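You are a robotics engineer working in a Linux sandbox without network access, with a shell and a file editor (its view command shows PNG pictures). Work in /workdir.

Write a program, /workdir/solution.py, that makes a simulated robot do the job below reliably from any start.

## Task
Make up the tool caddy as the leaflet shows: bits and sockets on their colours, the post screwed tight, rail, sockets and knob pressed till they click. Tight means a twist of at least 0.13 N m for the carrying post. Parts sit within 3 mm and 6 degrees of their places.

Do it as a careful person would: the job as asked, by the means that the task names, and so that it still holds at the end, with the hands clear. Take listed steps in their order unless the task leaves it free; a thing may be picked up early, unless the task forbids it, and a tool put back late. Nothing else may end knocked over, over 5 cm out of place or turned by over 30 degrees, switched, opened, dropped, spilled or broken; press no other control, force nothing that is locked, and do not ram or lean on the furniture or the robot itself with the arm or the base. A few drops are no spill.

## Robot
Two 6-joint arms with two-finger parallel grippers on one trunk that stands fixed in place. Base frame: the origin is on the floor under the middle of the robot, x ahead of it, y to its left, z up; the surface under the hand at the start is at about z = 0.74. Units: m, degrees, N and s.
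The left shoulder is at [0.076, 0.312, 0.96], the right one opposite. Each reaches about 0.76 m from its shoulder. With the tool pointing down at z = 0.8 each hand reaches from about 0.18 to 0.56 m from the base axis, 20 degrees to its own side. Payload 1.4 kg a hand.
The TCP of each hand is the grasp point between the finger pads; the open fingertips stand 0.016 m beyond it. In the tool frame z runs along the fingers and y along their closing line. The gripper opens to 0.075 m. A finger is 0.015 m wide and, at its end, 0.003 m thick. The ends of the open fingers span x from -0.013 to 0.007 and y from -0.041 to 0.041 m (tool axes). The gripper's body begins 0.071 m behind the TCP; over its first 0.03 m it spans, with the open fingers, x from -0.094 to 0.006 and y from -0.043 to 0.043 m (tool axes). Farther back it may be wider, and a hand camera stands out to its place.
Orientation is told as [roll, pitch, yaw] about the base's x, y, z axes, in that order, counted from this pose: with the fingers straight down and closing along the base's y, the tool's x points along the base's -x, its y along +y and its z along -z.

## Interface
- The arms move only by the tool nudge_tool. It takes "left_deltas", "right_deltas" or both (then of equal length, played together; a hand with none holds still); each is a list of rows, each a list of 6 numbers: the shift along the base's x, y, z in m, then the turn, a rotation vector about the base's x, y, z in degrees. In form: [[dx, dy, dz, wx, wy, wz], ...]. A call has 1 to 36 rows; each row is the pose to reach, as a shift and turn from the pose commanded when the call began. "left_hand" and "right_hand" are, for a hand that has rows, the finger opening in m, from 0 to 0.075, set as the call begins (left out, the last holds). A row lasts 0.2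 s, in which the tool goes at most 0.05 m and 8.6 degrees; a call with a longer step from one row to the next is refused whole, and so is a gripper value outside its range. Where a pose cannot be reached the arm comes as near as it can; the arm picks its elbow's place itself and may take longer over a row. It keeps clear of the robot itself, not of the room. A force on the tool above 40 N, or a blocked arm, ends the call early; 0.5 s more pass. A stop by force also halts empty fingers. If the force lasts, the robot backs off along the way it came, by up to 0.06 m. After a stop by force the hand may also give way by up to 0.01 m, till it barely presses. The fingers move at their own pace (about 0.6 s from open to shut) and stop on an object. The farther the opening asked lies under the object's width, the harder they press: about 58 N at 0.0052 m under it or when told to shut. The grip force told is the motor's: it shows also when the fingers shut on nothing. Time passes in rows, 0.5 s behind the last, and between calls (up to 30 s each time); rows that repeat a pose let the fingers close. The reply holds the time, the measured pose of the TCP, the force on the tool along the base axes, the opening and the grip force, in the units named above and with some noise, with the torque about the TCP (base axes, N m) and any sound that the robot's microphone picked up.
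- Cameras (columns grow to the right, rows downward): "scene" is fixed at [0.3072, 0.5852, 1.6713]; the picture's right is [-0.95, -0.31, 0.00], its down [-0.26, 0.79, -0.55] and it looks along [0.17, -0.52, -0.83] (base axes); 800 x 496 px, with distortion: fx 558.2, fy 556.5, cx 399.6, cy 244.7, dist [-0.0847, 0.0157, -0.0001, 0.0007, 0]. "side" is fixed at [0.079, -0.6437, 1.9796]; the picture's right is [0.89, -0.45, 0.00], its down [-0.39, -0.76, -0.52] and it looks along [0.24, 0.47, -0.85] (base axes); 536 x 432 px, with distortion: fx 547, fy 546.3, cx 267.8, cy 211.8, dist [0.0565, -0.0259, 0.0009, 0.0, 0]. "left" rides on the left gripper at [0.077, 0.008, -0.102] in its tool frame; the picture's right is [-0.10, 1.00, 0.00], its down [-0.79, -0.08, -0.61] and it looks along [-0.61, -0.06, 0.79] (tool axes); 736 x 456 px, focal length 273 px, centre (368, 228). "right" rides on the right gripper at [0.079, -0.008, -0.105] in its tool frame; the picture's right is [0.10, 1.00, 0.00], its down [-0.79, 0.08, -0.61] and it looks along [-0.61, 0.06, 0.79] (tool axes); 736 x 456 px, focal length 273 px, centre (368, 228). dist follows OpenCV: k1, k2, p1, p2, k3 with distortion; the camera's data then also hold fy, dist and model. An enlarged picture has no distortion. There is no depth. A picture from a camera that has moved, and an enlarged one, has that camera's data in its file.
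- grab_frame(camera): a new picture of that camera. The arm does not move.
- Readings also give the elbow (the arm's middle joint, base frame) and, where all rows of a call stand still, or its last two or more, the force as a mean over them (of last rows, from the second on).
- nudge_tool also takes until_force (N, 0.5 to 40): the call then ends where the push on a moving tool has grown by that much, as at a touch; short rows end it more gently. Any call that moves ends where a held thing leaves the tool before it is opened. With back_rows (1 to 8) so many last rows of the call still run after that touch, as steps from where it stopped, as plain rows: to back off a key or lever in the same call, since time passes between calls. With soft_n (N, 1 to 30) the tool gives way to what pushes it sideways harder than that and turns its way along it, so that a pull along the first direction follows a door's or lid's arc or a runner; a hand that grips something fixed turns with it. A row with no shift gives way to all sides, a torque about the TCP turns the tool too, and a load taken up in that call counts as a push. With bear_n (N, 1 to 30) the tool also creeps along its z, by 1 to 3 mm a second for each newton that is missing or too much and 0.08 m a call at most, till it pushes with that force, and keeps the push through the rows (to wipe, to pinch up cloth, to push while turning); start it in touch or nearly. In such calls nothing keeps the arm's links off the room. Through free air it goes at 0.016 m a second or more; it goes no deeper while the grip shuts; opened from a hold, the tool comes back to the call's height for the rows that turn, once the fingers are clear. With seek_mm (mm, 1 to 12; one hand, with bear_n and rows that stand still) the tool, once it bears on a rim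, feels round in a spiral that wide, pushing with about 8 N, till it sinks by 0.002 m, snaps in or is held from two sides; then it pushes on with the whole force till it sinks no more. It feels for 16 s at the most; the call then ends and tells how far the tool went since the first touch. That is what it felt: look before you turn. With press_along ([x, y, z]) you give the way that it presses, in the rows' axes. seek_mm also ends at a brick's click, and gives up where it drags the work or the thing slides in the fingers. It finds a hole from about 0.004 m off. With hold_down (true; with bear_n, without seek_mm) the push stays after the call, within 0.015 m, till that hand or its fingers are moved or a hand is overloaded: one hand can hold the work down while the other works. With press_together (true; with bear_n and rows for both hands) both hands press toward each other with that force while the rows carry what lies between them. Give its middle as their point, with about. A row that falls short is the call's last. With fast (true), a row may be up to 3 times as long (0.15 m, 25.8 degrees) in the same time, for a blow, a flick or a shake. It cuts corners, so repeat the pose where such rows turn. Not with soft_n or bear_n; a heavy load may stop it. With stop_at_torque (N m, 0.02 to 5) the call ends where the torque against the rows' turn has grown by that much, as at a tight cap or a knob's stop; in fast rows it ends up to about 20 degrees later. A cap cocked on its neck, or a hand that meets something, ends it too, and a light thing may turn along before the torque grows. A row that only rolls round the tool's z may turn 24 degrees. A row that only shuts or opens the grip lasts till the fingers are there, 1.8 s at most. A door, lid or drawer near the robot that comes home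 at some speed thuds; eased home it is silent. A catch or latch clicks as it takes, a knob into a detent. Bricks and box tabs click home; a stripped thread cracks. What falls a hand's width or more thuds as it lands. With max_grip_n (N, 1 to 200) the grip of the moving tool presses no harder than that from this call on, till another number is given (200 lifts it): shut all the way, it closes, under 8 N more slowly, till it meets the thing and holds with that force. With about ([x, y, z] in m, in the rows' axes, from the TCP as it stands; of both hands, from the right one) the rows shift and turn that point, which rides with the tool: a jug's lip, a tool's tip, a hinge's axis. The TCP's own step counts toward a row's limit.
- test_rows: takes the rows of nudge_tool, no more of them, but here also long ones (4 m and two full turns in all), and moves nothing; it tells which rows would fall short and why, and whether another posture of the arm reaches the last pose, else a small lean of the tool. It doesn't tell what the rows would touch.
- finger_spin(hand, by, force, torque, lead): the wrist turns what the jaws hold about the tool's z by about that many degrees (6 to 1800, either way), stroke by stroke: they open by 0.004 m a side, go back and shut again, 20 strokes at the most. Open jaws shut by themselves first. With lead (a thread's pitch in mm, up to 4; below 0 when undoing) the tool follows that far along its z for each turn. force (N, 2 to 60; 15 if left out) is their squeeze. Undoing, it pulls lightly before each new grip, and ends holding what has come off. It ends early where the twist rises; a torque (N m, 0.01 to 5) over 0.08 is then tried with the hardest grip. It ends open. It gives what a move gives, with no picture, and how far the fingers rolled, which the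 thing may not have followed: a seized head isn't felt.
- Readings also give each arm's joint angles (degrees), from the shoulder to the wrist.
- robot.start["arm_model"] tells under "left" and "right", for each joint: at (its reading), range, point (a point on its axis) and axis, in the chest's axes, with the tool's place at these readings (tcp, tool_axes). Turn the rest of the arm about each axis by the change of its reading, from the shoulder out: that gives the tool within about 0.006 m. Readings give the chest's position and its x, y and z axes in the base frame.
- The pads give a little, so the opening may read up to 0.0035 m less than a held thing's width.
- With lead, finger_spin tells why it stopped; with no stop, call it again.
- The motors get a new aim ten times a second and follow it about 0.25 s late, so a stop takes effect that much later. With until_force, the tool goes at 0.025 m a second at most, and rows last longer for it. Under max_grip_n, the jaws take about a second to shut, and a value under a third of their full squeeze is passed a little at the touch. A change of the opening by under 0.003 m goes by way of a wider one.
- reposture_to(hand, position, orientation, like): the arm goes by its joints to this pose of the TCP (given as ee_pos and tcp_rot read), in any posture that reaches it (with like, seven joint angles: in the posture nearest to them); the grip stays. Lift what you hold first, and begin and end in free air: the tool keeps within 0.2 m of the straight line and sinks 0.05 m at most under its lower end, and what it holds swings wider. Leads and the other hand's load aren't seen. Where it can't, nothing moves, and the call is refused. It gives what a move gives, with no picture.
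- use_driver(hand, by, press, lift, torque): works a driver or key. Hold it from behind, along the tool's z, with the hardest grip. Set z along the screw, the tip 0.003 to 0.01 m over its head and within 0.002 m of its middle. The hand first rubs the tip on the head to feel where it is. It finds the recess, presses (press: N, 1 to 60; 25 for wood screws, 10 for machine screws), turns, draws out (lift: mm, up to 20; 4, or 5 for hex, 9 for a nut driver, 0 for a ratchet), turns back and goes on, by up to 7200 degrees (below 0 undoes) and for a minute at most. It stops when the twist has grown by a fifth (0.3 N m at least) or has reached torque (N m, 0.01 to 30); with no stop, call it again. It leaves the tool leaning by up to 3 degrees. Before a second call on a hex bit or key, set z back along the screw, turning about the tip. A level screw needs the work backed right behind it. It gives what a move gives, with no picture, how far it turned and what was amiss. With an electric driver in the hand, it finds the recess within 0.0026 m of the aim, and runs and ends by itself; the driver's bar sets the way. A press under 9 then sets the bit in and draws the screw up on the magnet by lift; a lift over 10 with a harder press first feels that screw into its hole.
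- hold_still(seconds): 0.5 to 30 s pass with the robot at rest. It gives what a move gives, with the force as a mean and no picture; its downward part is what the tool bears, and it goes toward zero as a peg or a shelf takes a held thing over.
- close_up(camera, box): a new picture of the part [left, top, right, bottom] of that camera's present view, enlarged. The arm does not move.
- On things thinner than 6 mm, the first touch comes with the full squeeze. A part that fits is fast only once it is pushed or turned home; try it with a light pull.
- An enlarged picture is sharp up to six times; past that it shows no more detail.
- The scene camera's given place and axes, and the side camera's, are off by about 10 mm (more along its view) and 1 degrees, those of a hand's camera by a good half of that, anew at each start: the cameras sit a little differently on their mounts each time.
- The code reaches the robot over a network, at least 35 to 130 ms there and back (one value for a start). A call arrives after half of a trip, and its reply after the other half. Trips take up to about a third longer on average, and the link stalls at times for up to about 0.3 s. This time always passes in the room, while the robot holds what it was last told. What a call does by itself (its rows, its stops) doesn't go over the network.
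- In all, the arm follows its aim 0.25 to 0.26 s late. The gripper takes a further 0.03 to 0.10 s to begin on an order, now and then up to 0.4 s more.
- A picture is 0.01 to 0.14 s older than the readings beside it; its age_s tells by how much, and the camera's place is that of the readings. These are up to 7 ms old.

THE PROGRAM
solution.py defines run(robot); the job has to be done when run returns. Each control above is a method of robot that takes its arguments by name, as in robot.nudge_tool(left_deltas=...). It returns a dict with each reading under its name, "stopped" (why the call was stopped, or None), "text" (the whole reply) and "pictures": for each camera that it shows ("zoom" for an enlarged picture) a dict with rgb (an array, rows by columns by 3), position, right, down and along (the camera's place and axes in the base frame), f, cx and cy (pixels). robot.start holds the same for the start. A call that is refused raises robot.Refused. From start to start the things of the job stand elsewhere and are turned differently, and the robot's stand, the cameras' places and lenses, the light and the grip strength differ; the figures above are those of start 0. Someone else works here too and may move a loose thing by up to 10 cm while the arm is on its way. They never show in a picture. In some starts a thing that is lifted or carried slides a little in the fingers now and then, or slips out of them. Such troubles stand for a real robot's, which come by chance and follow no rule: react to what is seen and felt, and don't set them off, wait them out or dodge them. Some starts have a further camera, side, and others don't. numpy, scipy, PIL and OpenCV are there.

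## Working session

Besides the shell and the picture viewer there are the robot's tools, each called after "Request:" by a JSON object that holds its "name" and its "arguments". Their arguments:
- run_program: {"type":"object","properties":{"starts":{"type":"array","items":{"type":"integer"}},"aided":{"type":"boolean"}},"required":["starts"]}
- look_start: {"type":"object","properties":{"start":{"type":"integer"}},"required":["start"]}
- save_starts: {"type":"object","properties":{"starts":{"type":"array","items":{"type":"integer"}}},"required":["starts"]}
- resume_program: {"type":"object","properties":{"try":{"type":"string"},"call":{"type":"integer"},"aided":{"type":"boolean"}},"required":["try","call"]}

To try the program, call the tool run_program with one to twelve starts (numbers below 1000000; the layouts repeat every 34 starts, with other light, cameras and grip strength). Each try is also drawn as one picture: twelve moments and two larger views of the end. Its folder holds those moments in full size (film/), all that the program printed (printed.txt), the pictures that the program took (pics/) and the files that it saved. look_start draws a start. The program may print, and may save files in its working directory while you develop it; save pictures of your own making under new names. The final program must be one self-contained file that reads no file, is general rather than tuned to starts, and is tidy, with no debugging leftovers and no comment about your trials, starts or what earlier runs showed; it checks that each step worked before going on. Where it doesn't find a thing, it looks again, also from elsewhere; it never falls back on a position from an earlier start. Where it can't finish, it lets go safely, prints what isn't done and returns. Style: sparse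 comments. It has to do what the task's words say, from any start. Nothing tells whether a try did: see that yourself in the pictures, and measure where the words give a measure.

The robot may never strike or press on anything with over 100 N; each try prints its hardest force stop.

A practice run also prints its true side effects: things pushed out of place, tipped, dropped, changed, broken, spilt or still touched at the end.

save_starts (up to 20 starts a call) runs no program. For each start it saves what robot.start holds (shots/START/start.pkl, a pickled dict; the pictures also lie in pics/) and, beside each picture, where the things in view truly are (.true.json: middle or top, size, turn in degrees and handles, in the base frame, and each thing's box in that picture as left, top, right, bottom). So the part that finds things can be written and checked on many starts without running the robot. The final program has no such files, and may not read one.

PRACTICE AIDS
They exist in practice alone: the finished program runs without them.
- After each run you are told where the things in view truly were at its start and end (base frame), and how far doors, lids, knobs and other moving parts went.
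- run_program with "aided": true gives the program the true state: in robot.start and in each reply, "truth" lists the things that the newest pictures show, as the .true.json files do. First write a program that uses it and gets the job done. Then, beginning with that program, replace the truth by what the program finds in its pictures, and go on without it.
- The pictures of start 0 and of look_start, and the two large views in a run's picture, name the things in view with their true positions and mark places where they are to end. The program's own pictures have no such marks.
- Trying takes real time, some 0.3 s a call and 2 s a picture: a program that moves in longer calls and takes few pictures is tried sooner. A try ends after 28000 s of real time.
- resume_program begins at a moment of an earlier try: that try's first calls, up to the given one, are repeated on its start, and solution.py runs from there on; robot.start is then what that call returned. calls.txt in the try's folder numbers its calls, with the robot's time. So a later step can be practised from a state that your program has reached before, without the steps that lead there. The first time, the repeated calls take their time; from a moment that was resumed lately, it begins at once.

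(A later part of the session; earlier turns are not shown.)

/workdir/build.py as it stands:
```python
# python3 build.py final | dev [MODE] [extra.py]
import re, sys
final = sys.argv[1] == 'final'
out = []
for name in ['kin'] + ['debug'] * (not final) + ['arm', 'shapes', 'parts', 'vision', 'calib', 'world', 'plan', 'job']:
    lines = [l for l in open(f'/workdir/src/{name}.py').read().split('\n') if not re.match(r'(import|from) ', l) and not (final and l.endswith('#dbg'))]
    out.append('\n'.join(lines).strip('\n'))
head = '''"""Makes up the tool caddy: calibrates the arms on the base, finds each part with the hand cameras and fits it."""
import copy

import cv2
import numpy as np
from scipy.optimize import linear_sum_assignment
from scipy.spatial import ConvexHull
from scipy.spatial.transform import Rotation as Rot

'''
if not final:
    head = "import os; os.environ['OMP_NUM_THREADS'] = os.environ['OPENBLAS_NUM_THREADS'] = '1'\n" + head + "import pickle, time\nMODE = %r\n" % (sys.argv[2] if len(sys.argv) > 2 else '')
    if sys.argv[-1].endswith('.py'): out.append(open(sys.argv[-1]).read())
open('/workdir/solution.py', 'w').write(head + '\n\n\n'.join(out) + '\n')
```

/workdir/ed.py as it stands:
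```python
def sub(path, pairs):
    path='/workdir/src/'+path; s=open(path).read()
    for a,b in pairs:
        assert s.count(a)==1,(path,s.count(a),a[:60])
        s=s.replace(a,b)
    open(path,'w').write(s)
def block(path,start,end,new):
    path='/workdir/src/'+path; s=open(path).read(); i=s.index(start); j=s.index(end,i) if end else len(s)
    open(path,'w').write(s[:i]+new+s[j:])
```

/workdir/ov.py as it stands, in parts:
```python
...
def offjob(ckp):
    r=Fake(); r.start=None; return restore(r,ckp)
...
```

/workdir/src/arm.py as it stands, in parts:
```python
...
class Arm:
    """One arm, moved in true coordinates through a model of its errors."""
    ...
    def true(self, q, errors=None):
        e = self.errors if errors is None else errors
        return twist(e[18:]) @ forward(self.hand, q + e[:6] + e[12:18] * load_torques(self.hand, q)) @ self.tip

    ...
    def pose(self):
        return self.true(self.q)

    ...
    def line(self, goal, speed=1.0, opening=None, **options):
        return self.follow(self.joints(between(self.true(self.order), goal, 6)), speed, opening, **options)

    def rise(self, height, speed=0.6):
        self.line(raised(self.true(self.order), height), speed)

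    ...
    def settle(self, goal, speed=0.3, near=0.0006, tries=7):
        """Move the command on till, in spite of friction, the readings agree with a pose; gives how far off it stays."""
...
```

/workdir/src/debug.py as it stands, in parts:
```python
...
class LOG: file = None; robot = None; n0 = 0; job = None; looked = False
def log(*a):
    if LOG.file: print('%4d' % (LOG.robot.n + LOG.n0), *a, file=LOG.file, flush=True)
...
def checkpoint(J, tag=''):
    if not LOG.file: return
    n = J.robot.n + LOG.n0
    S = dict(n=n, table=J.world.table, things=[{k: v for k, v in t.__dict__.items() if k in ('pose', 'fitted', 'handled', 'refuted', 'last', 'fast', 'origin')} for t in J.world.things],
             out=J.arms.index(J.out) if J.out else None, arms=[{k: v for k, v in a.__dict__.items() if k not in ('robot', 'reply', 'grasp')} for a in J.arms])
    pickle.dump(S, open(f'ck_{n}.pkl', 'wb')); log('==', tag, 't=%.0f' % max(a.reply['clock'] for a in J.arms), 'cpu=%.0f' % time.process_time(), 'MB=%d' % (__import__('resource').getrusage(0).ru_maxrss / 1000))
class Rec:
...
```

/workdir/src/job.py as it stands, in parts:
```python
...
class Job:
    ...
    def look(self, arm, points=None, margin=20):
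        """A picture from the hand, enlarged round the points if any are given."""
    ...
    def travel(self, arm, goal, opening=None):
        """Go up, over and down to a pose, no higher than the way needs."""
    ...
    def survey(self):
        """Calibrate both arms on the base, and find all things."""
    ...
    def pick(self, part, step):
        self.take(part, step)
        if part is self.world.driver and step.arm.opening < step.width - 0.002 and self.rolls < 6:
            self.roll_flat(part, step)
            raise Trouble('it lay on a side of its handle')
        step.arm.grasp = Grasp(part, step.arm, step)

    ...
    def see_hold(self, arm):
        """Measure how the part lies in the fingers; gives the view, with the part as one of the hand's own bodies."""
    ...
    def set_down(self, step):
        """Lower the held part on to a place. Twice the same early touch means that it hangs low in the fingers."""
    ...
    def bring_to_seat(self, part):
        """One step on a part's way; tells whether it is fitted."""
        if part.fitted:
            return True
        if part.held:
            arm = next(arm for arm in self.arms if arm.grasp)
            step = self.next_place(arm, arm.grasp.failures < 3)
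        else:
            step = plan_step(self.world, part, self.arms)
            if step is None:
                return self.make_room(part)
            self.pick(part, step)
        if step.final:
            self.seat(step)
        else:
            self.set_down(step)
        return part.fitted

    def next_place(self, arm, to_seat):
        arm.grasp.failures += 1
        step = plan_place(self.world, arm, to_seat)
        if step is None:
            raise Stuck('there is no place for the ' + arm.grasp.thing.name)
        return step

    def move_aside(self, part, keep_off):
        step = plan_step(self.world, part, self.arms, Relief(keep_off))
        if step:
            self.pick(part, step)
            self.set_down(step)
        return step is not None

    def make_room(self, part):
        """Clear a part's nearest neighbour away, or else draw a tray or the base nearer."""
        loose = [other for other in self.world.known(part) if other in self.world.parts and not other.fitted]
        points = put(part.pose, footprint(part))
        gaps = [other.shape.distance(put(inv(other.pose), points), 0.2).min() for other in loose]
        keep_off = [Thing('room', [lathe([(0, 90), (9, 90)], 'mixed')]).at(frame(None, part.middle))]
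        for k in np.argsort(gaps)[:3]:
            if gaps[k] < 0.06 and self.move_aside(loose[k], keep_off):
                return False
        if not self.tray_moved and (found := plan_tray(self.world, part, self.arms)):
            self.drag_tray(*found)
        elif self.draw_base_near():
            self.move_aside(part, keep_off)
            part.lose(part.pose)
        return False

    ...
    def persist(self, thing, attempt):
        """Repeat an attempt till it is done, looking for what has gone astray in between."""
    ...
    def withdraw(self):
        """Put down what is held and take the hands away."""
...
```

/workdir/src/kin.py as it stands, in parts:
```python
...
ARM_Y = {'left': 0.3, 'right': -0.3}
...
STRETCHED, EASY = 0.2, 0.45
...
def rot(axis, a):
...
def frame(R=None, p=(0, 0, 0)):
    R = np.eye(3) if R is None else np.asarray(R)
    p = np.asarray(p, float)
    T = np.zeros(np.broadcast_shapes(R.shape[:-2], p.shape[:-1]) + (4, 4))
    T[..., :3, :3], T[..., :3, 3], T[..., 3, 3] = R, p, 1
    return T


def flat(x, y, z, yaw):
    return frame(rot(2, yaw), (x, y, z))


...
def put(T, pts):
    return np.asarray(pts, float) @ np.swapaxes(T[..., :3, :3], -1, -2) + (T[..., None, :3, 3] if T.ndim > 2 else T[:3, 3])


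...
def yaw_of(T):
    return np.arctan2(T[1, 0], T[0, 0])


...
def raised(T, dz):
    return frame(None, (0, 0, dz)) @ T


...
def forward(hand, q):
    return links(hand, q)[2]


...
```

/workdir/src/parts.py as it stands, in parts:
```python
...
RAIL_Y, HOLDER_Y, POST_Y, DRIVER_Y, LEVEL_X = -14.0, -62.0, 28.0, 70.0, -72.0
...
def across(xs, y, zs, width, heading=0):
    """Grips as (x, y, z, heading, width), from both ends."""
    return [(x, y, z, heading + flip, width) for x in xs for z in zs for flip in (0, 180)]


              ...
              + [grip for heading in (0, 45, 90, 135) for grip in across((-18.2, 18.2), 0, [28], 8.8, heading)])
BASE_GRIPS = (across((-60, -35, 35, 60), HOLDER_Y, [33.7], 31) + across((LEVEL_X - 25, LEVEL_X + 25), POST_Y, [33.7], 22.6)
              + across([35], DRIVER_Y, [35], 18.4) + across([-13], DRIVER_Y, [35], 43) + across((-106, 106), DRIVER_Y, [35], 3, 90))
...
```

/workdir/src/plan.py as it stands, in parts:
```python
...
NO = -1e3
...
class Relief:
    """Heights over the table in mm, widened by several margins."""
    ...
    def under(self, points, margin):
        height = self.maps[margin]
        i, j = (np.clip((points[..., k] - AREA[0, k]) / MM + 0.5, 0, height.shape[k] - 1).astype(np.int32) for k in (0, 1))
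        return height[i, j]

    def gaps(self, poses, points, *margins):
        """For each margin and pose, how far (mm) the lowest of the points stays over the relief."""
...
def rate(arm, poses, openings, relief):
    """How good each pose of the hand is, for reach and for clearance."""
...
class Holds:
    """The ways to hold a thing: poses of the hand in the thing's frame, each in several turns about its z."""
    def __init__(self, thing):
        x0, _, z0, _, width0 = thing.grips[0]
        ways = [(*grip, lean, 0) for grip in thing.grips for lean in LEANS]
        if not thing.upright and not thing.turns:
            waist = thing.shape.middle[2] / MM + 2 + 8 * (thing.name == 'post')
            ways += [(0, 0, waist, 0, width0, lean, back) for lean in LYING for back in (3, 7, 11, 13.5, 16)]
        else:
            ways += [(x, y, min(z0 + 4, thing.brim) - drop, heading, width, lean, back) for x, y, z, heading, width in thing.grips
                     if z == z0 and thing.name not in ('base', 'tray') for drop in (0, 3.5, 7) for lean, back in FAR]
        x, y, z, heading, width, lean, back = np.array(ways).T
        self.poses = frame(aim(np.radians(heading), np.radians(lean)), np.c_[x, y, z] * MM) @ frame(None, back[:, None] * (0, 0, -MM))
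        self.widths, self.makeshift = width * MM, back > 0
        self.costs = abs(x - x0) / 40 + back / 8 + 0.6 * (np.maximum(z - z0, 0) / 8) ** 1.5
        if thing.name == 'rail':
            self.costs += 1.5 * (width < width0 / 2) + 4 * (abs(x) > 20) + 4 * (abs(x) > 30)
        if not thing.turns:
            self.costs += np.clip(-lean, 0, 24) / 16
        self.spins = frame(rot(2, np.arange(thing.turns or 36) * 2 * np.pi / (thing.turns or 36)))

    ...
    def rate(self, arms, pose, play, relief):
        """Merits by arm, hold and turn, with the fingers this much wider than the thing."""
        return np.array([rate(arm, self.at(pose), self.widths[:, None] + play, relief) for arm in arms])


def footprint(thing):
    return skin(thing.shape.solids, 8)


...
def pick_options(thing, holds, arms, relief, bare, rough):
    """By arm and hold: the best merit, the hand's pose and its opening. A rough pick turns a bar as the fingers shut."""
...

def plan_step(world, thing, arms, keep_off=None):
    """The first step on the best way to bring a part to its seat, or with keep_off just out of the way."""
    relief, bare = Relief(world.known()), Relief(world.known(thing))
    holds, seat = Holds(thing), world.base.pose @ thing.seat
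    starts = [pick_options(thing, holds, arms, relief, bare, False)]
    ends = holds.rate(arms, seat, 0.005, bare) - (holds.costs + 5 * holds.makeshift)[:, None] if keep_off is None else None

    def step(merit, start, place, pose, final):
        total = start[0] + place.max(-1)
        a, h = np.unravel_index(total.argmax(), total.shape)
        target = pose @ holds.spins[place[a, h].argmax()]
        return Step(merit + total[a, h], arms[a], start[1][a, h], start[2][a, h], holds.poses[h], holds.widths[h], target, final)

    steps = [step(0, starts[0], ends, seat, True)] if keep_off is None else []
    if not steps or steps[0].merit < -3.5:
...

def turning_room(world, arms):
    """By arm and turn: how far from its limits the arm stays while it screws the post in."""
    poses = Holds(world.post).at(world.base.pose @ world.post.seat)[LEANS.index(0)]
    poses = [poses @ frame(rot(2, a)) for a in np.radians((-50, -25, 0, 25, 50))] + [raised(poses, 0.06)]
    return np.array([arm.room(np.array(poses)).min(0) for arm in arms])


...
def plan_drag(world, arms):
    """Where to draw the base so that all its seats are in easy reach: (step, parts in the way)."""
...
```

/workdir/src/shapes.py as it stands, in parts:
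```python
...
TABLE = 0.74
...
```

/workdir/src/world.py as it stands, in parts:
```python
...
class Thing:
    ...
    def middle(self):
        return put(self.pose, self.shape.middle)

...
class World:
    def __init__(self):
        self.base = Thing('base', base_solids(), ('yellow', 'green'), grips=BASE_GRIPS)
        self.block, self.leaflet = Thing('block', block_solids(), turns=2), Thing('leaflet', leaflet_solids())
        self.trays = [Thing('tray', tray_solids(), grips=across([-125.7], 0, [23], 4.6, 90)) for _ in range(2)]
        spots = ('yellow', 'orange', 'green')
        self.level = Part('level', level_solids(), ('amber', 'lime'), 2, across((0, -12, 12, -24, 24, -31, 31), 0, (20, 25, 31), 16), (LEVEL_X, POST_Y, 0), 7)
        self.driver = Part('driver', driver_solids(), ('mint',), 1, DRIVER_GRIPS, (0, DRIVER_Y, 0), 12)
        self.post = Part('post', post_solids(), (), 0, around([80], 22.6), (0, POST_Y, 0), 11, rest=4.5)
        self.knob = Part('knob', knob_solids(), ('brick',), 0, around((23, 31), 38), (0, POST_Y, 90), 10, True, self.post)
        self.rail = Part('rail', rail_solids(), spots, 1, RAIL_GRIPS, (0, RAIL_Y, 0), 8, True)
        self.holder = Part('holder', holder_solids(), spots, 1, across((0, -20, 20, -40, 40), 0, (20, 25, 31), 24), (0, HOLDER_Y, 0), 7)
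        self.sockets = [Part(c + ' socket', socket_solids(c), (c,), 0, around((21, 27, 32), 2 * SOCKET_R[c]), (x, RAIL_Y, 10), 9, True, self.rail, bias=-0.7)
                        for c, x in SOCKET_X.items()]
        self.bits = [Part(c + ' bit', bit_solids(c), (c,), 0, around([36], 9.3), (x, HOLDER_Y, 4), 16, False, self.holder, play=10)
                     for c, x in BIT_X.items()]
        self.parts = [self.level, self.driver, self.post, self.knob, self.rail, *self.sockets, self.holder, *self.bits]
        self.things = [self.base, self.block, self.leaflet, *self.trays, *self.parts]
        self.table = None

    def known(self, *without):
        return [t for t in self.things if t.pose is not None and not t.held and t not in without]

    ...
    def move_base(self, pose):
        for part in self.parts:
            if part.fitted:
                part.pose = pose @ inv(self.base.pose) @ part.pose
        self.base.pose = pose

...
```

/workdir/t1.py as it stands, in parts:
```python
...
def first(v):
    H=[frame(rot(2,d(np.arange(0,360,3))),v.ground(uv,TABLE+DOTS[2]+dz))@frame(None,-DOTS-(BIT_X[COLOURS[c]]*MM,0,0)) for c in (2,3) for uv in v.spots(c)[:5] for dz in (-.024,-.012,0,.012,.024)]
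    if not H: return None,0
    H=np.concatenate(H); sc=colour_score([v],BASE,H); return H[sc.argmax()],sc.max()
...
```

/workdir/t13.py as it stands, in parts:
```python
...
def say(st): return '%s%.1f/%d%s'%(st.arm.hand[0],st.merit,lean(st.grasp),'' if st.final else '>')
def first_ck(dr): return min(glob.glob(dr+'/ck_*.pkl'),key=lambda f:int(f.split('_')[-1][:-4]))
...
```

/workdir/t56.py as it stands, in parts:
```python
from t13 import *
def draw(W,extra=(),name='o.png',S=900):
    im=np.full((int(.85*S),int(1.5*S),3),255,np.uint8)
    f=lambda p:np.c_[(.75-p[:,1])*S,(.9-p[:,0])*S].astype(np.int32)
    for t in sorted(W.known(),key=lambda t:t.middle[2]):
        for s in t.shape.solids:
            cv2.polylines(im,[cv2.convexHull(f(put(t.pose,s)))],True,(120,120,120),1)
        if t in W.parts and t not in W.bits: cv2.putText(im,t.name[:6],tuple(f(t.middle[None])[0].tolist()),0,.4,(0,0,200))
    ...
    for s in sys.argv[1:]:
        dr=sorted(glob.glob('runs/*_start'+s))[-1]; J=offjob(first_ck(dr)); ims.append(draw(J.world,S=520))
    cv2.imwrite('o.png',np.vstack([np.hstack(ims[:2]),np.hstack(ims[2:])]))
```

View /workdir/o.png

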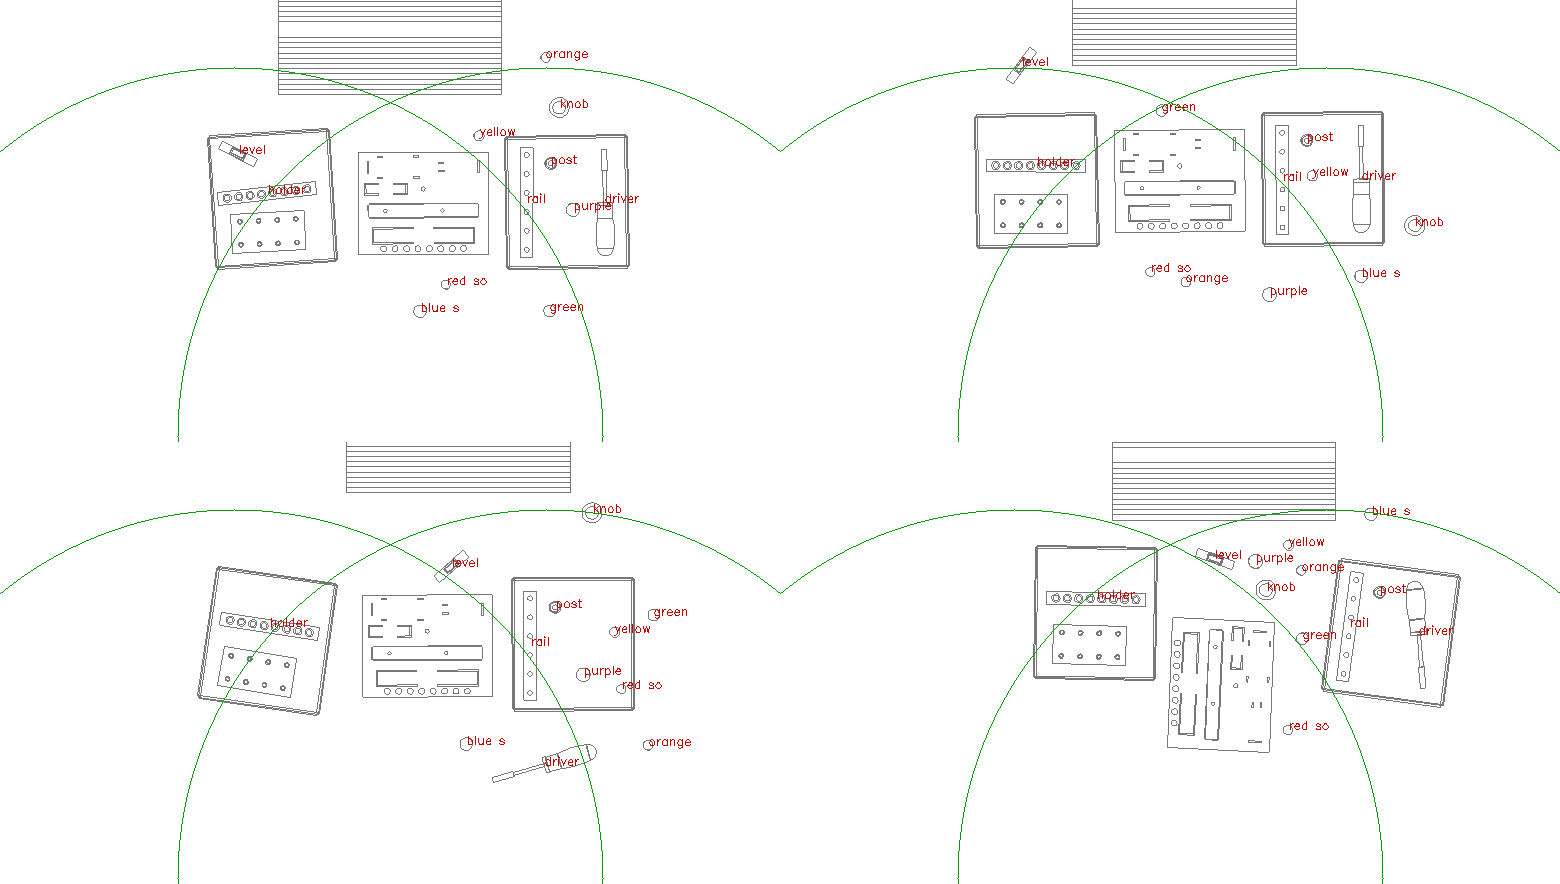

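```bash
cd /workdir && cat > e3.py <<'E'
from ed import *
sub('world.py', [("""across((0, -20, 20, -40, 40), 0, (20, 25, 31), 24), (0, HOLDER_Y, 0), 7)""", """HOLDER_GRIPS, (0, HOLDER_Y, 0), 7)""")])
sub('parts.py', [("""BASE_GRIPS = (""", """HOLDER_GRIPS = across((0, -20, 20, -40, 40), 0, (20, 25, 31), 24) + across((-62, 62, -78, 78), 0, [16], 24)
BASE_GRIPS = (""")])
sub('plan.py', [("""        if not thing.turns:
            self.costs +=""", """        if thing.name == 'holder':
            self.costs += 7 * (abs(x) > 50)
        if not thing.turns:
            self.costs +="""),
('''def plan_step(world, thing, arms, keep_off=None):
    """The first step on the best way to bring a part to its seat, or with keep_off just out of the way."""
    relief, bare = Relief(world.known()), Relief(world.known(thing))
    holds, seat = Holds(thing), world.base.pose @ thing.seat
    starts = [pick_options(thing, holds, arms, relief, bare, False)]
    ends = holds.rate(arms, seat, 0.005, bare) - (holds.costs + 5 * holds.makeshift)[:, None] if keep_off is None else None
''','''def plan_step(world, thing, arms, keep_off=None, sweep=None):
    """The first step on the best way to bring a part to its seat or through the poses of a sweep, or with keep_off just out of the way."""
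    relief, bare = Relief(world.known()), Relief(world.known(thing))
    holds, goals = Holds(thing), [world.base.pose @ thing.seat] if sweep is None else sweep
    seat, starts = goals[0], [pick_options(thing, holds, arms, relief, bare, False)]
    ends = np.min([holds.rate(arms, goal, 0.005, bare) for goal in goals], 0) - (holds.costs + 5 * holds.makeshift)[:, None]
'''),
('''def turning_room(''','''def plan_sweep(world, part, arms):
    """Poses through which the holder, held by one end, pushes a far part nearer on a slant; the best ways first."""
    holder, load, ways = world.holder, put(part.pose, footprint(part)), []
    holds, points, relief = Holds(holder), footprint(holder), Relief(world.known(holder, part))
    arm = min(arms, key=lambda arm: abs(part.middle[1] - ARM_Y[arm.hand]))
    out = part.middle - (0.06, ARM_Y[arm.hand], part.middle[2])
    for slant in np.radians([side * angle for angle in (16, 22, 28, 34, 40, 46) for side in (-1, 1)]):
        yaw = np.arctan2(out[1], out[0]) + slant
        along, push = (rot(2, yaw) * (1, np.sign(slant), 1)).T[:2]
        x, y, _ = load[(load @ push).argmin()] - 0.072 * along - 0.026 * push
        for length in (0.05, 0.075, 0.1):
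            shifts = frame(None, np.linspace(0, length, 6)[:, None] * push)
            poses = shifts @ flat(x, y, TABLE + 0.004, yaw)
            if relief.under(put(poses, points), 4).max() > 1 or relief.under(put(shifts, load), 8).max() > 1:
                break
            gain = np.linalg.norm(out) - np.linalg.norm(out + (length - 0.014) * push)
            merit = np.min([holds.rate([arm], pose, 0.005, relief)[0, :, 0] for pose in poses[[0, -1]]], 0) - holds.costs
            if gain > 0.01 and merit.max() > NO / 2:
                ways += [(merit.max() + 100 * min(gain, 0.04), poses @ frame(rot(2, flip))) for flip in (0, np.pi)]
    return [poses for _, poses in sorted(ways, key=lambda way: -way[0])]


def turning_room(''')])
E
python3 e3.py; cat > t57.py <<'E'
from t56 import *
ims=[]
for s,name in (('116','orange socket'),('120','level'),('156','knob'),('129','blue socket')):
    dr=sorted(glob.glob('runs/*_start'+s))[-1]; J=offjob(first_ck(dr)); W,arms=J.world,J.arms
    for a in arms: a.stretch=STRETCHED; a.shunned=[]
    W.holder.grips=HOLDER_GRIPS
    st,bl=plan_drag(W,arms)
    if st: W.move_base(st.target)
    p=[t for t in W.parts if t.name==name][0]
    for t in W.parts[:W.parts.index(p)]: t.pose=W.base.pose@t.seat; t.fitted=True
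    P0=p.pose; H0=W.holder.pose; ex=[]
    for dx in (0.05,.03,.015,0):
        p.pose=frame(None,(dx,0,0))@P0; W.holder.pose=H0; t0=time.time()
        ways=plan_sweep(W,p,arms); o='%s %.3f ways %d %.0fs'%(s,dx,len(ways),time.time()-t0)
        if ways:
            w=ways[0]; o+=' yaw %.0f move %s'%(np.degrees(yaw_of(w[0])),(w[-1]-w[0])[:2,3].round(3))
            for k in range(3):
                st=plan_step(W,W.holder,arms,sweep=w)
                if not st: o+=' NONE'; break
                o+=' '+say(st)+' x=%.0f'%(st.hold[0,3]*1e3); W.holder.pose=st.target
                if st.final: break
            ex=[(W.holder,w[0],(255,0,0)),(W.holder,w[-1],(0,0,255))]
        print(o,'%.0fs'%(time.time()-t0),flush=True)
    W.holder.pose=H0; ims.append(draw(W,ex,S=520))
cv2.imwrite('o.png',np.vstack([np.hstack(ims[:2]),np.hstack(ims[2:])]))
E
python3 t57.py
```

```text
116 0.050 ways 0 0s 0s
116 0.030 ways 4 0s yaw -16 move [-0.021 -0.072] l-26.3/0> x=0 r-14.0/47 x=-78 7s
116 0.015 ways 2 0s yaw 28 move [-0.024  0.044] l-27.4/0> x=0 r-15.0/47 x=-78 7s
116 0.000 ways 0 0s 0s
120 0.050 ways 0 0s 0s
120 0.030 ways 0 0s 0s
120 0.015 ways 0 0s 0s
120 0.000 ways 0 0s 0s
156 0.050 ways 0 0s 0s
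156 0.030 ways 0 0s 0s
156 0.015 ways 0 0s 0s
156 0.000 ways 0 0s 0s
129 0.050 ways 0 0s 0s
129 0.030 ways 0 0s 0s
129 0.015 ways 0 0s 0s
129 0.000 ways 0 0s 0s
```

```bash
cd /workdir && cat > e4.py <<'E'
from ed import *
block('plan.py','def plan_sweep(','def turning_room(','''def plan_sweep(world, part, arms):
    """Poses through which the holder, held by one end, pushes a far part nearer on a slant; the best ways first."""
    holder, load, ways = world.holder, put(part.pose, footprint(part)), []
    holds, points, relief = Holds(holder), footprint(holder), Relief(world.known(holder, part))
    arm = min(arms, key=lambda arm: abs(part.middle[1] - ARM_Y[arm.hand]))
    out = part.middle - (0.06, ARM_Y[arm.hand], part.middle[2])
    for slant, dip in np.radians([(side * slant, dip) for slant in range(10, 50, 5) for side in (-1, 1) for dip in (0, 7, 14)]):
        heading = rot(2, np.arctan2(out[1], out[0]) + slant)
        push = heading[:, 1] * np.sign(slant)
        x, y, _ = load[(load @ push).argmin()] - 0.024 * push + 0.018 * heading[:, 0]
        start = frame(heading @ rot(1, dip), (x, y, TABLE + 0.004)) @ frame(None, (-holder.shape.hi[0], 0, 0))
        for length in (0.05, 0.075, 0.1):
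            shifts = frame(None, np.linspace(0, length, 6)[:, None] * push)
            if relief.gaps(shifts @ start, points, 4).min() < 2 or relief.under(put(shifts[:-1], load), 8).any():
                break
            gain = np.linalg.norm(out) - np.linalg.norm(out + (length - 0.012) * push)
            merit = np.min([holds.rate([arm], shift @ start, 0.005, relief)[0, :, 0] for shift in shifts[[0, -1]]], 0) - holds.costs
            if gain > 0.008 and merit.max() > NO / 2:
                ways += [(merit.max() + 100 * min(gain, 0.04), shifts @ start @ frame(rot(2, flip))) for flip in (0, np.pi)]
    return [poses for _, poses in sorted(ways, key=lambda way: -way[0])]


''')
E
python3 e4.py; python3 t57.py
```

```text
116 0.050 ways 20 1s yaw 10 move [-0.013  0.074] l-22.3/0> x=0 r-18.9/15> x=0 r-13.3/57 x=-52 10s
116 0.030 ways 36 1s yaw 10 move [-0.013  0.074] l-8.8/0> x=0 r-5.2/47 x=-40 7s
116 0.015 ways 46 1s yaw -15 move [-0.026 -0.097] l-17.4/0> x=0 r-11.7/54 x=-49 9s
116 0.000 ways 60 2s yaw -20 move [-0.034 -0.094] l-17.0/0> x=0 r-11.7/54 x=-49 7s
120 0.050 ways 28 2s yaw -26 move [-0.033 -0.067] NONE 6s
120 0.030 ways 48 1s yaw -26 move [-0.033 -0.067] l-19.0/11> x=-20 l-12.1/54 x=-49 7s
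120 0.015 ways 42 2s yaw -21 move [-0.018 -0.047] l-9.6/11> x=0 l-4.9/47 x=-40 10s
120 0.000 ways 50 2s yaw -26 move [-0.044 -0.09 ] l-18.7/11> x=-20 l-11.9/54 x=-49 9s
156 0.050 ways 0 0s 0s
156 0.030 ways 0 1s 1s
156 0.015 ways 28 1s yaw 13 move [-0.022  0.097] l-17.2/0> x=0 r-11.7/54 x=-49 7s
156 0.000 ways 60 1s yaw 8 move [-0.014  0.099] l-8.6/0> x=0 r-4.6/47 x=-40 7s
129 0.050 ways 8 0s yaw 8 move [-0.007  0.049] l-19.6/14> x=0 r-11.8/54 x=-49 8s
129 0.030 ways 20 1s yaw -17 move [-0.029 -0.096] l-10.5/14> x=0 r-4.9/47 x=-40 9s
129 0.015 ways 34 1s yaw -22 move [-0.037 -0.093] l-10.1/14> x=0 r-4.5/47 x=-40 10s
129 0.000 ways 60 2s yaw -22 move [-0.038 -0.093] l-9.9/14> x=0 r-3.9/42 x=-40 10s
```

```bash
cd /workdir && sed -n 130,357p src/world.py
```

```text
        self.things = [self.base, self.block, self.leaflet, *self.trays, *self.parts]
        self.table = None

    def known(self, *without):
        return [t for t in self.things if t.pose is not None and not t.held and t not in without]

    def bodies(self, *without):
        return [(t.shape, t.pose) for t in self.known(self.leaflet, *without)]

    def move_base(self, pose):
        for part in self.parts:
            if part.fitted:
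                part.pose = pose @ inv(self.base.pose) @ part.pose
        self.base.pose = pose

    def floor(self, points):
        """The height of what a loose thing would lie on there."""
        z = np.full(len(points), TABLE)
        for thing, top in zip((*self.trays, self.block, self.base, self.rail, self.holder), (4, 4, 17, DECK, DECK + 10, DECK + 20)):
            if thing.pose is not None and (thing.fitted or thing not in self.parts):
                z[(abs(put(inv(thing.pose), points)[:, :2]) < thing.shape.hi[:2]).all(1)] = TABLE + top * MM
        return z

    def best_views(self, thing, pose, views, most=4):
        ranked, others = [], self.bodies(thing)
        points = put(pose, thing.shape.middle + 0.4 * (thing.shape.corners() - thing.shape.middle))
        for view in views:
            uv = view.project(points)
            seen, reach = view.sees(uv), np.linalg.norm(points - view.eye, axis=1)
            if seen.any():
                seen &= view.cast(others, view.rays(uv))[0] > reach
                ranked.append((seen.mean() ** 2 * view.f ** 0.5 / reach.mean(), view))
        return [view for merit, view in sorted(ranked, key=lambda r: -r[0])[:most] if merit > 0]

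    def examine(self, thing, pose, views, doubt=4.0, tilt=1.0, lean=0.0):
        """Fit a thing near a pose; gives how sure the fit is, and the pose."""
        views = self.best_views(thing, pose, views)
        standing = pose[2, 2] > 0.94
        spread = [doubt, doubt, 1.5 * tilt] if standing else [doubt] * 3
        spread += [tilt, tilt, 0.8 * doubt] if thing.turns else [0.3 * tilt + lean] * 2 + [0] if standing else [2 * doubt] * 2 + [0]
        found = fit(views, thing.shape, pose, spread, self.bodies(thing), count=140 if thing.turns else 70)
        paint = 0.7 if thing is self.post else colour_score(views, thing.shape, found.pose[None])[0] if views else 0
        return found.support ** 2 * paint ** 0.5, found.pose

    def fit_base(self, view, about=None):
        """The base in one view. Its edges and dots fit in wrong places too, so a weak fit is tried against rivals."""
        base = self.base

        def attempt(pose, doubt):
            others = [(t.shape, pose @ inv(base.pose) @ t.pose if t.fitted else t.pose) for t in self.known(base, self.leaflet)]
            return fit([view], base.shape, pose, [doubt, doubt, 1.2, 0.3, 0.3, doubt / 3], others, about, 200)

        def worth(found):
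            moved = np.linalg.norm((found.pose - base.pose)[:2, 3]) > 0.012
            return found.support - 5 / (found.count + 1) + 0.5 * colour_score([view], base.shape, found.pose[None])[0] - 0.06 * moved

        found = attempt(base.pose, 3)
        if found.support < 0.85:
            log('   base first %.2f' % found.support)  #dbg
            merit, guess = guess_base(view, base, [0])
            rivals = [base.pose @ flat(x * MM, y * MM, 0, 0) for x in (-22, -11, -4, 4, 11, 22) for y in (-10, -3, 3, 10)] + [guess] * int(merit > 0.3)
            found = max([found] + [attempt(pose, 4) for pose in rivals], key=worth)
        return found

    def fit_held(self, view, part, hold):
        """A part in the fingers, where it may have slid down or swung round."""
        pad, others = frame(None, (0, 0, 0.008)), self.bodies()

        def attempt(shift, drop, swing, spread):
            pose = raised(view.tool @ pad @ frame(rot(1, np.radians(swing)), (shift * MM, 0, 0)) @ inv(hold @ pad), -drop * MM)
            return fit([view], part.shape, pose, np.multiply(spread, [1] * 5 + [bool(part.turns)]), others, (hold @ pad)[:3, 3])

        def worth(found):
            moved = small(inv(view.tool @ pad) @ found.pose @ hold @ pad)
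            strain = 7 * np.linalg.norm(moved[:3]) + (0.08 if part.turns else 0.3) * np.linalg.norm(moved[3:])
            return found.support - 10 / (found.count + 1) + 0.3 * colour_score([view], part.shape, found.pose[None])[0] - strain

        found = attempt(0, 0, 0, [1.5, 0.6, 1.2, 0.4, 1.5, 0.5])
        if found.support < 0.82:
            log('   held first %.2f' % found.support)  #dbg
            swings = (0, -10, 10, -22, 22, -36, 36, -52, 52) if part.turns else (0, -8, 8, -20, 20)
            starts = [(0, drop, swing) for drop in (0, 7, 14, 21) for swing in swings] + [(x, z, 0) for x in (-3, 0, 3) for z in (-3, 0, 3)]
            found = max([found] + [attempt(*start, [2, 0.6, 2, 0.4, 3, 0.5]) for start in starts], key=worth)
        return found

    def guesses(self, thing, views, fallen):
        """Poses that would put one of the thing's paints on a patch of that paint."""
        points, _, colours = thing.shape.patches()
        poses = [np.zeros((0, 4, 4))]
        for rest in thing.rests(fallen):
            for key in thing.keys:
                own = points[colours == key]
                anchors = [(x * MM, 0, 0.02) for x in (-92, -78, -60, -3)] if thing is self.driver else [own.mean(0)]
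                spots = put(rest, np.array(anchors)).swapaxes(0, 1)
                height = spots[0, 0, 2]
                found = [np.zeros((0, 3))]
                for view in views:
                    uv = view.spots(key)
                    found.append(view.ground(uv, self.floor(view.ground(uv, TABLE + 0.01 + height)) + height))
                found = np.concatenate(found)
                found = found[in_range(found)]
                for shape, pose in self.bodies(thing, self.base, *self.trays):
                    found = found[shape.distance(put(inv(pose), found)) > 0.002]
                found = agreed(found, key, views, 8 if len(rest) > 1 else 60)
                poses += [frame(None, place - spot) @ rest for place in found for spot in spots]
        return np.concatenate(poses)

    def post_guesses(self, fallen):
        poses, last = [], self.post.last
        for rest in list(self.post.rests(fallen and last is not None))[:2]:
            xy = cells(0.003 if len(rest) == 1 else 0.006).reshape(-1, 2)
            xy = xy[in_range(xy)]
            if len(rest) > 1:
                xy = xy[np.linalg.norm(xy - last[:2, 3], axis=1) < 0.18]
            places = np.c_[xy, self.floor(np.c_[xy, xy[:, 0] * 0 + TABLE])]
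            poses.append((frame(None, places)[:, None] @ rest).reshape(-1, 4, 4))
        return np.concatenate(poses)

    def find(self, thing, views, fallen=False):
        """Look for a thing all over the table; gives how sure the best find is, and its pose."""
        if thing is self.post:
            poses = self.post_guesses(fallen)
            merit = edge_score(views, POST_FLANK, poses)
        else:
            poses = self.guesses(thing, views, fallen)
            merit = colour_score(views, thing.shape, poses) if len(poses) else np.zeros(0)
        marks = put(poses, np.array([thing.shape.middle, thing.shape.middle + [0, 0, 0.02]] + [[0.02, 0, 0]] * (thing.turns > 0)))
        top, tries = merit.max(initial=0), []
        if thing.handled:
            seat = self.base.pose @ thing.seat
            tries += [(pose, 1) for pose in (thing.origin, seat, raised(seat, thing.depth * MM / 2), raised(seat, thing.depth * MM))]
        least = len(tries) + 5 + 3 * fallen + 3 * (thing is self.driver)
        while len(tries) < least + 12 and merit.max(initial=0) > max(0.4 * top, 0.05):
            k = merit.argmax()
            tries.append((poses[k], (merit[k] / top) ** 0.3))
            merit[np.linalg.norm(marks - marks[k], axis=-1).max(1) < (0.012 if thing.shape.radius > 0.035 else 0.007)] = 0
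        best = (0, None)
        for n, (pose, weight) in enumerate(tries):
            if n >= least and best[0] > 0.4:
                break
            sure, pose = self.examine(thing, pose, views)
            sure *= weight * 0.7 ** sum(np.linalg.norm((pose - other)[:3, 3]) < 0.012 for other in thing.refuted[1:])
            sure *= 1 if pose[2, 2] > 0.94 else 0.8
            if thing.last is not None:
                sure *= np.interp(np.linalg.norm((pose - thing.last)[:2, 3]), (0.13, 0.3), (1, 0.5))
            if sure > best[0] and not self.overlaps(thing, pose):
                best = sure, pose
        return best

    def overlaps(self, thing, pose):
        points = put(pose, thing.shape.patches()[0])
        return any((shape.distance(put(inv(at), points)) < -0.0025).mean() > 0.1 for shape, at in self.bodies(thing, *self.mates(thing)))

    def mates(self, part):
        """The things that a part may stand in."""
        return [part.carrier] * part.handled + [self.block] * (part in self.bits)

    def map_table(self, views):
        """The bare wood, the trays, the bit block and the leaflet."""
        step = 0.004
        picture = mosaic(views, TABLE + 0.008, step)
        warmth = 5 * (picture[..., 0] - picture[..., 2]) / (picture.sum(-1) + 1)
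        places = np.dstack([cells(step), np.full(warmth.shape, TABLE)]).reshape(-1, 3)
        self.table = warmth > 0.3
        for thing in (*self.trays, self.block):
            thing.pose = None

        def cold():
            taken = (self.floor(places).reshape(warmth.shape) > TABLE) | (picture.sum(-1) < 5)
            return -np.where(taken, np.median(warmth[self.table]), warmth)

        def within(middle, half):
            return (abs(cells(step) - middle) < half).all(-1)

        for tray in self.trays:
            merit, x, y, yaw = oblong(cold(), step, (0.128, 0.118), 0.014, range(-16, 17, 4), 4, within((0.55, 0), (0.22, 0.5)))
            log('tray %.2f' % merit)  #dbg
            if merit > 0.15:
                tray.pose = fit(views, tray.shape, flat(x, y, TABLE, yaw), [4, 4, 0, 0, 0, 1.5], count=60).pose
        merit, x, y, yaw = oblong(cold(), step, (0.03, 0.22), 0.035, range(-20, 21, 4), 3, within((0.8, 0), (0.22, 0.36)))
        log('leaflet %.2f' % merit)  #dbg
        self.leaflet.pose = flat(x, y, TABLE, yaw) @ frame(None, (-0.03, 0, 0)) if merit > 0.12 else None
        in_tray = abs(self.floor(places) - TABLE - 0.004).reshape(warmth.shape) < MM
        merit, x, y, yaw = oblong(warmth * in_tray, step, (0.07, 0.037), 0.01, range(0, 180, 6))
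        log('block %.2f' % merit)  #dbg
        if merit > 0.2:
            self.block.pose = self.examine(self.block, flat(x, y, TABLE + 0.004, yaw), views, tilt=0.1)[1]

    def find_bits(self, bits, views):
        """Tell which bit stands in which hole of the block."""
        poses = flat(*self.block.pose[:2, 3], TABLE + 0.004, yaw_of(self.block.pose)) @ frame(None, HOLES)
        views = self.best_views(self.block, self.block.pose, views, 6)
        merit = np.array([colour_score(views, bit.shape, poses) for bit in bits])
        log('bits', merit.max(1).round(2), np.sort(merit, 1)[:, -2].round(2))  #dbg
        for i, k in zip(*linear_sum_assignment(-np.log(merit + 0.05))):
            if merit[i, k] > 0.1 and all(np.linalg.norm((poses[k] - other)[:3, 3]) > 0.008 for other in bits[i].refuted[1:]):
                bits[i].pose = poses[k]

    def take_stock(self, views):
        """Find all that is loose; a thing that these views miss is left where it was last seen."""
        loose = [part for part in (self.holder, self.rail, self.driver, self.level, self.knob, *self.sockets, self.post, *self.bits)
                 if not part.fitted and not part.held]
        before = [part.pose for part in loose]
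        for part in loose:
            part.pose = None
        self.map_table(views)
        bits = [bit for bit in self.bits if not bit.handled]
        if bits and self.block.pose is not None:
            self.find_bits(bits, views)
        for part, was in zip(loose, before):
            if part.pose is None:
                sure, pose = self.find(part, views, part.handled or part.searches > 0)
                part.pose = pose if sure > 0.2 else was
                log('found', part.name, '%.2f' % sure, '' if pose is None else pose[:3, 2:].T.round(3).ravel())  #dbg
            part.searches += part.pose is None
            part.fitted = part.handled and self.at_seat(part, part.pose)
        if self.leaflet.pose is not None:
            points = np.concatenate([put(inv(self.leaflet.pose) @ thing.pose, thing.shape.corners()) for thing in self.known(self.leaflet)])
            overlap = points[abs(points[:, 1]) < 0.24, 0].max(initial=-1) + 0.02
            self.leaflet.pose = self.leaflet.pose @ frame(None, (np.clip(overlap, 0, 0.08), 0, 0))

    def at_seat(self, part, pose):
        if pose is None:
            return False
        off = inv(self.base.pose @ part.seat) @ pose
        turned = abs(wrap(yaw_of(off) * part.turns)) / max(part.turns, 1)
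        slack = 1.5 * (part in self.bits)
        return np.hypot(*off[:2, 3]) / MM < 4 + slack and -7 < off[2, 3] / MM < 3 + slack + part.rest and off[2, 2] > np.cos(0.1) and turned < 0.1
```

```bash
cd /workdir && cat > e5.py <<'E'
from ed import *
sub('plan.py', [("""    ends = np.min([holds.rate(arms, goal, 0.005, bare) for goal in goals], 0) - (holds.costs + 5 * holds.makeshift)[:, None]
""","""    ends = np.min([holds.rate(arms, goal, 0.005, bare) for goal in goals], 0)
    ends -= (holds.costs + (5 if sweep is None else -NO) * holds.makeshift)[:, None]
"""),
("""    out = part.middle - (0.06, ARM_Y[arm.hand], part.middle[2])
""","""    out = part.middle - (0.06, ARM_Y[arm.hand], part.middle[2])
    if holder.pose is None or holder.fitted or part is holder or np.linalg.norm(out) < 0.685:
        return []
"""),
("""for shift in shifts[[0, -1]]], 0) - holds.costs
""","""for shift in shifts[[0, -1]]], 0)
            merit += NO * holds.makeshift - holds.costs
""")])
sub('job.py', [("""            step = plan_step(self.world, part, self.arms)
            if step is None:
                return self.make_room(part)
""","""            step = plan_step(self.world, part, self.arms)
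            if (step is None or len(step.arm.shunned) > 2) and self.sweep_in(part):
                return False
            if step is None:
                return self.make_room(part)
"""),
('''    def make_room(self, part):''','''    def sweep_in(self, part):
        """One step towards pushing a far part nearer with the holder; tells whether there is a way to."""
        world = self.world
        ways = [(plan_step(world, world.holder, self.arms, sweep=poses), poses) for poses in plan_sweep(world, part, self.arms)[:4]]
        ways = [way for way in ways if way[0]]
        if not ways:
            return False
        step, poses = max(ways, key=lambda way: way[0].merit)
        self.pick(world.holder, step)
        if step.final:
            arm, start, shift = step.arm, poses[0] @ step.hold, (poses[-1] - poses[0])[:3, 3]
            log('sweep', part.name, step.hold[:3, 3].round(3), poses[0][:3, 3].round(3), shift.round(3))  #dbg
            arm.rise(0.04)
            self.see_hold(arm)
            self.travel(arm, raised(start, 0.05))
            arm.settle(raised(start, 0.025), 0.5, 0.0015, 3)
            arm.settle(start, 0.25, 0.001, 3)
            self.look(arm)  #dbg
            part.pose = frame(None, shift * (1 - 0.012 / np.linalg.norm(shift))) @ part.pose
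            part.handled, part.origin = True, part.pose
            arm.line(frame(None, shift) @ arm.true(arm.order), 0.15)
            self.look(arm)  #dbg
            arm.line(frame(None, -0.008 * shift / np.linalg.norm(shift)) @ arm.true(arm.order), 0.15)
            step = self.next_place(arm, False)
        self.set_down(step)
        return True

    def make_room(self, part):''')])
E
python3 e5.py; python3 t57.py; cat > x22.py <<'E'
def run(robot):
    robot = Rec(robot); job = Job(robot); LOG.job = job
    job.survey(); checkpoint(job, 'survey'); W = job.world
    reach = lambda t: min(np.hypot(t.middle[0] - .06, t.middle[1] - y) for y in ARM_Y.values())
    part = max(W.parts, key=reach)
    def attempt():
        log('REACH', part.name, '%.3f' % reach(part))
        if job.sweep_in(part): return False
        if reach(part) < .7:
            job.move_aside(part, []); return True
        job.make_room(part)
    try: job.persist(part, attempt)
    except Exception as reason:
        import traceback; log('STOP', traceback.format_exc())
    job.withdraw()
E
cat > t58.py <<'E'
from t13 import *
import job as jm
def fake(self,path,opening=None,may_stop=False,**o):
    P=forward(self.hand,np.vstack([self.order,path])); assert np.linalg.norm(np.diff(P[:,:3,3],axis=0),axis=1).max()<(0.15 if o.get('fast') else 0.05)
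    self.q=self.order=path[-1]; self.reply={'text':'','stopped':None}
Arm.play=fake
def take(self,thing,step): self.travel(step.arm,raised(step.grasp,.05),step.opening); step.arm.settle(step.grasp); print('take',thing.name,say(step),step.hold[:3,3].round(3))
Job.take=take; Job.see_hold=lambda s,a:None; Job.look=lambda s,a:None
for s,name in (('116','orange socket'),('120','level'),('156','knob')):
    dr=sorted(glob.glob('runs/*_start'+s))[-1]; J=offjob(first_ck(dr)); W,arms=J.world,J.arms
    for a in arms: a.stretch=STRETCHED; a.shunned=[]; a.grasp=None; a.order=a.q; a.clicks=0
    W.holder.grips=HOLDER_GRIPS; p=[t for t in W.parts if t.name==name][0]
    for k in range(4):
        r=J.sweep_in(p); print(s,r,p.pose[:2,3].round(3),W.holder.pose[:3,3].round(3))
        if not r: break
    J.move_aside(p,[])
E
python3 t58.py
```

```text
116 0.050 ways 10 1s yaw 15 move [-0.019  0.072] l-25.5/0> x=0 r-13.2/47 x=-78 6s
116 0.030 ways 26 1s yaw 10 move [-0.013  0.074] l-8.8/0> x=0 r-5.2/47 x=-40 6s
116 0.015 ways 26 1s yaw -15 move [-0.026 -0.097] l-24.7/0> x=0 r-12.8/47 x=-62 6s
116 0.000 ways 36 1s yaw -10 move [-0.017 -0.098] l-8.5/0> x=0 r-4.9/47 x=-40 6s
120 0.050 ways 10 1s yaw -21 move [-0.027 -0.07 ] l-25.8/11> x=-20 l-15.1/47 x=-78 6s
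120 0.030 ways 24 1s yaw -16 move [-0.021 -0.072] l-10.2/11> x=0 l-5.5/47 x=-40 6s
120 0.015 ways 28 1s yaw -21 move [-0.018 -0.047] l-9.6/11> x=0 l-4.9/47 x=-40 6s
120 0.000 ways 32 1s yaw -11 move [-0.014 -0.074] l-9.3/11> x=0 l-4.6/47 x=-40 8s
156 0.050 ways 0 0s 0s
156 0.030 ways 0 1s 1s
156 0.015 ways 18 1s yaw 13 move [-0.022  0.097] l-23.7/0> x=0 r-12.4/47 x=-78 7s
156 0.000 ways 36 2s yaw 8 move [-0.014  0.099] l-8.6/0> x=0 r-4.6/47 x=-40 8s
129 0.050 ways 2 1s yaw 8 move [-0.007  0.049] l-26.0/14> x=0 r-12.5/47 x=-78 9s
129 0.030 ways 12 1s yaw -17 move [-0.029 -0.096] l-10.5/14> x=0 r-4.9/47 x=-40 9s
129 0.015 ways 28 1s yaw -22 move [-0.037 -0.093] l-10.1/14> x=0 r-4.5/47 x=-40 10s
129 0.000 ways 46 1s yaw -22 move [-0.038 -0.093] l-9.9/14> x=0 r-3.9/42 x=-40 9s
take holder l-25.5/0> [0.   0.   0.02]
116 True [ 0.789 -0.299] [0.359 0.041 0.74 ]
take holder r-13.2/47 [-0.078  0.     0.016]
116 True [ 0.777 -0.335] [0.356 0.038 0.74 ]
116 False [ 0.777 -0.335] [0.356 0.038 0.74 ]
take holder l-8.9/11> [0.   0.   0.02]
120 True [0.774 0.286] [0.459 0.44  0.74 ]
take holder l-4.7/47 [0.04 0.   0.02]
120 True [0.761 0.224] [0.455 0.438 0.74 ]
120 False [0.761 0.224] [0.455 0.438 0.74 ]
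take level l-10.7/50> [-0.039  0.     0.019]
take holder l-7.9/0> [0.   0.   0.02]
156 True [ 0.764 -0.388] [0.338 0.001 0.74 ]
take holder r-4.5/47 [0.04 0.   0.02]
156 True [ 0.759 -0.351] [ 0.335 -0.002  0.74 ]
take holder r-4.7/47 [0.04 0.   0.02]
156 True [ 0.748 -0.314] [ 0.337 -0.003  0.74 ]
take holder r-4.8/47 [0.02  0.    0.031]
156 True [ 0.739 -0.277] [ 0.336 -0.004  0.74 ]
take knob r-8.7/48> [-0.008  0.     0.029]
```

```bash
cd /workdir && python3 -c "
from ed import *
sub('plan.py', [('100 * min(gain, 0.04)','250 * min(gain, 0.045)')])" && python3 t58.py && python3 build.py dev '' x22.py
```

```text
take holder l-25.5/0> [0.   0.   0.02]
116 True [ 0.789 -0.299] [0.359 0.041 0.74 ]
take holder r-13.2/47 [-0.078  0.     0.016]
116 True [ 0.777 -0.335] [0.356 0.038 0.74 ]
116 False [ 0.777 -0.335] [0.356 0.038 0.74 ]
take holder l-8.9/11> [0.   0.   0.02]
120 True [0.774 0.286] [0.459 0.44  0.74 ]
take holder l-4.7/47 [0.04 0.   0.02]
120 True [0.761 0.224] [0.455 0.438 0.74 ]
120 False [0.761 0.224] [0.455 0.438 0.74 ]
take level l-10.7/50> [-0.039  0.     0.019]
take holder l-7.9/0> [0.   0.   0.02]
156 True [ 0.764 -0.388] [0.338 0.001 0.74 ]
take holder r-4.5/47 [0.04 0.   0.02]
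156 True [ 0.759 -0.351] [ 0.335 -0.002  0.74 ]
take holder r-4.7/47 [0.04 0.   0.02]
156 True [ 0.748 -0.314] [ 0.337 -0.003  0.74 ]
take holder r-5.0/47 [0.02  0.    0.031]
156 True [ 0.736 -0.278] [ 0.336 -0.004  0.74 ]
take knob r-8.8/48> [-0.008  0.     0.029]
```

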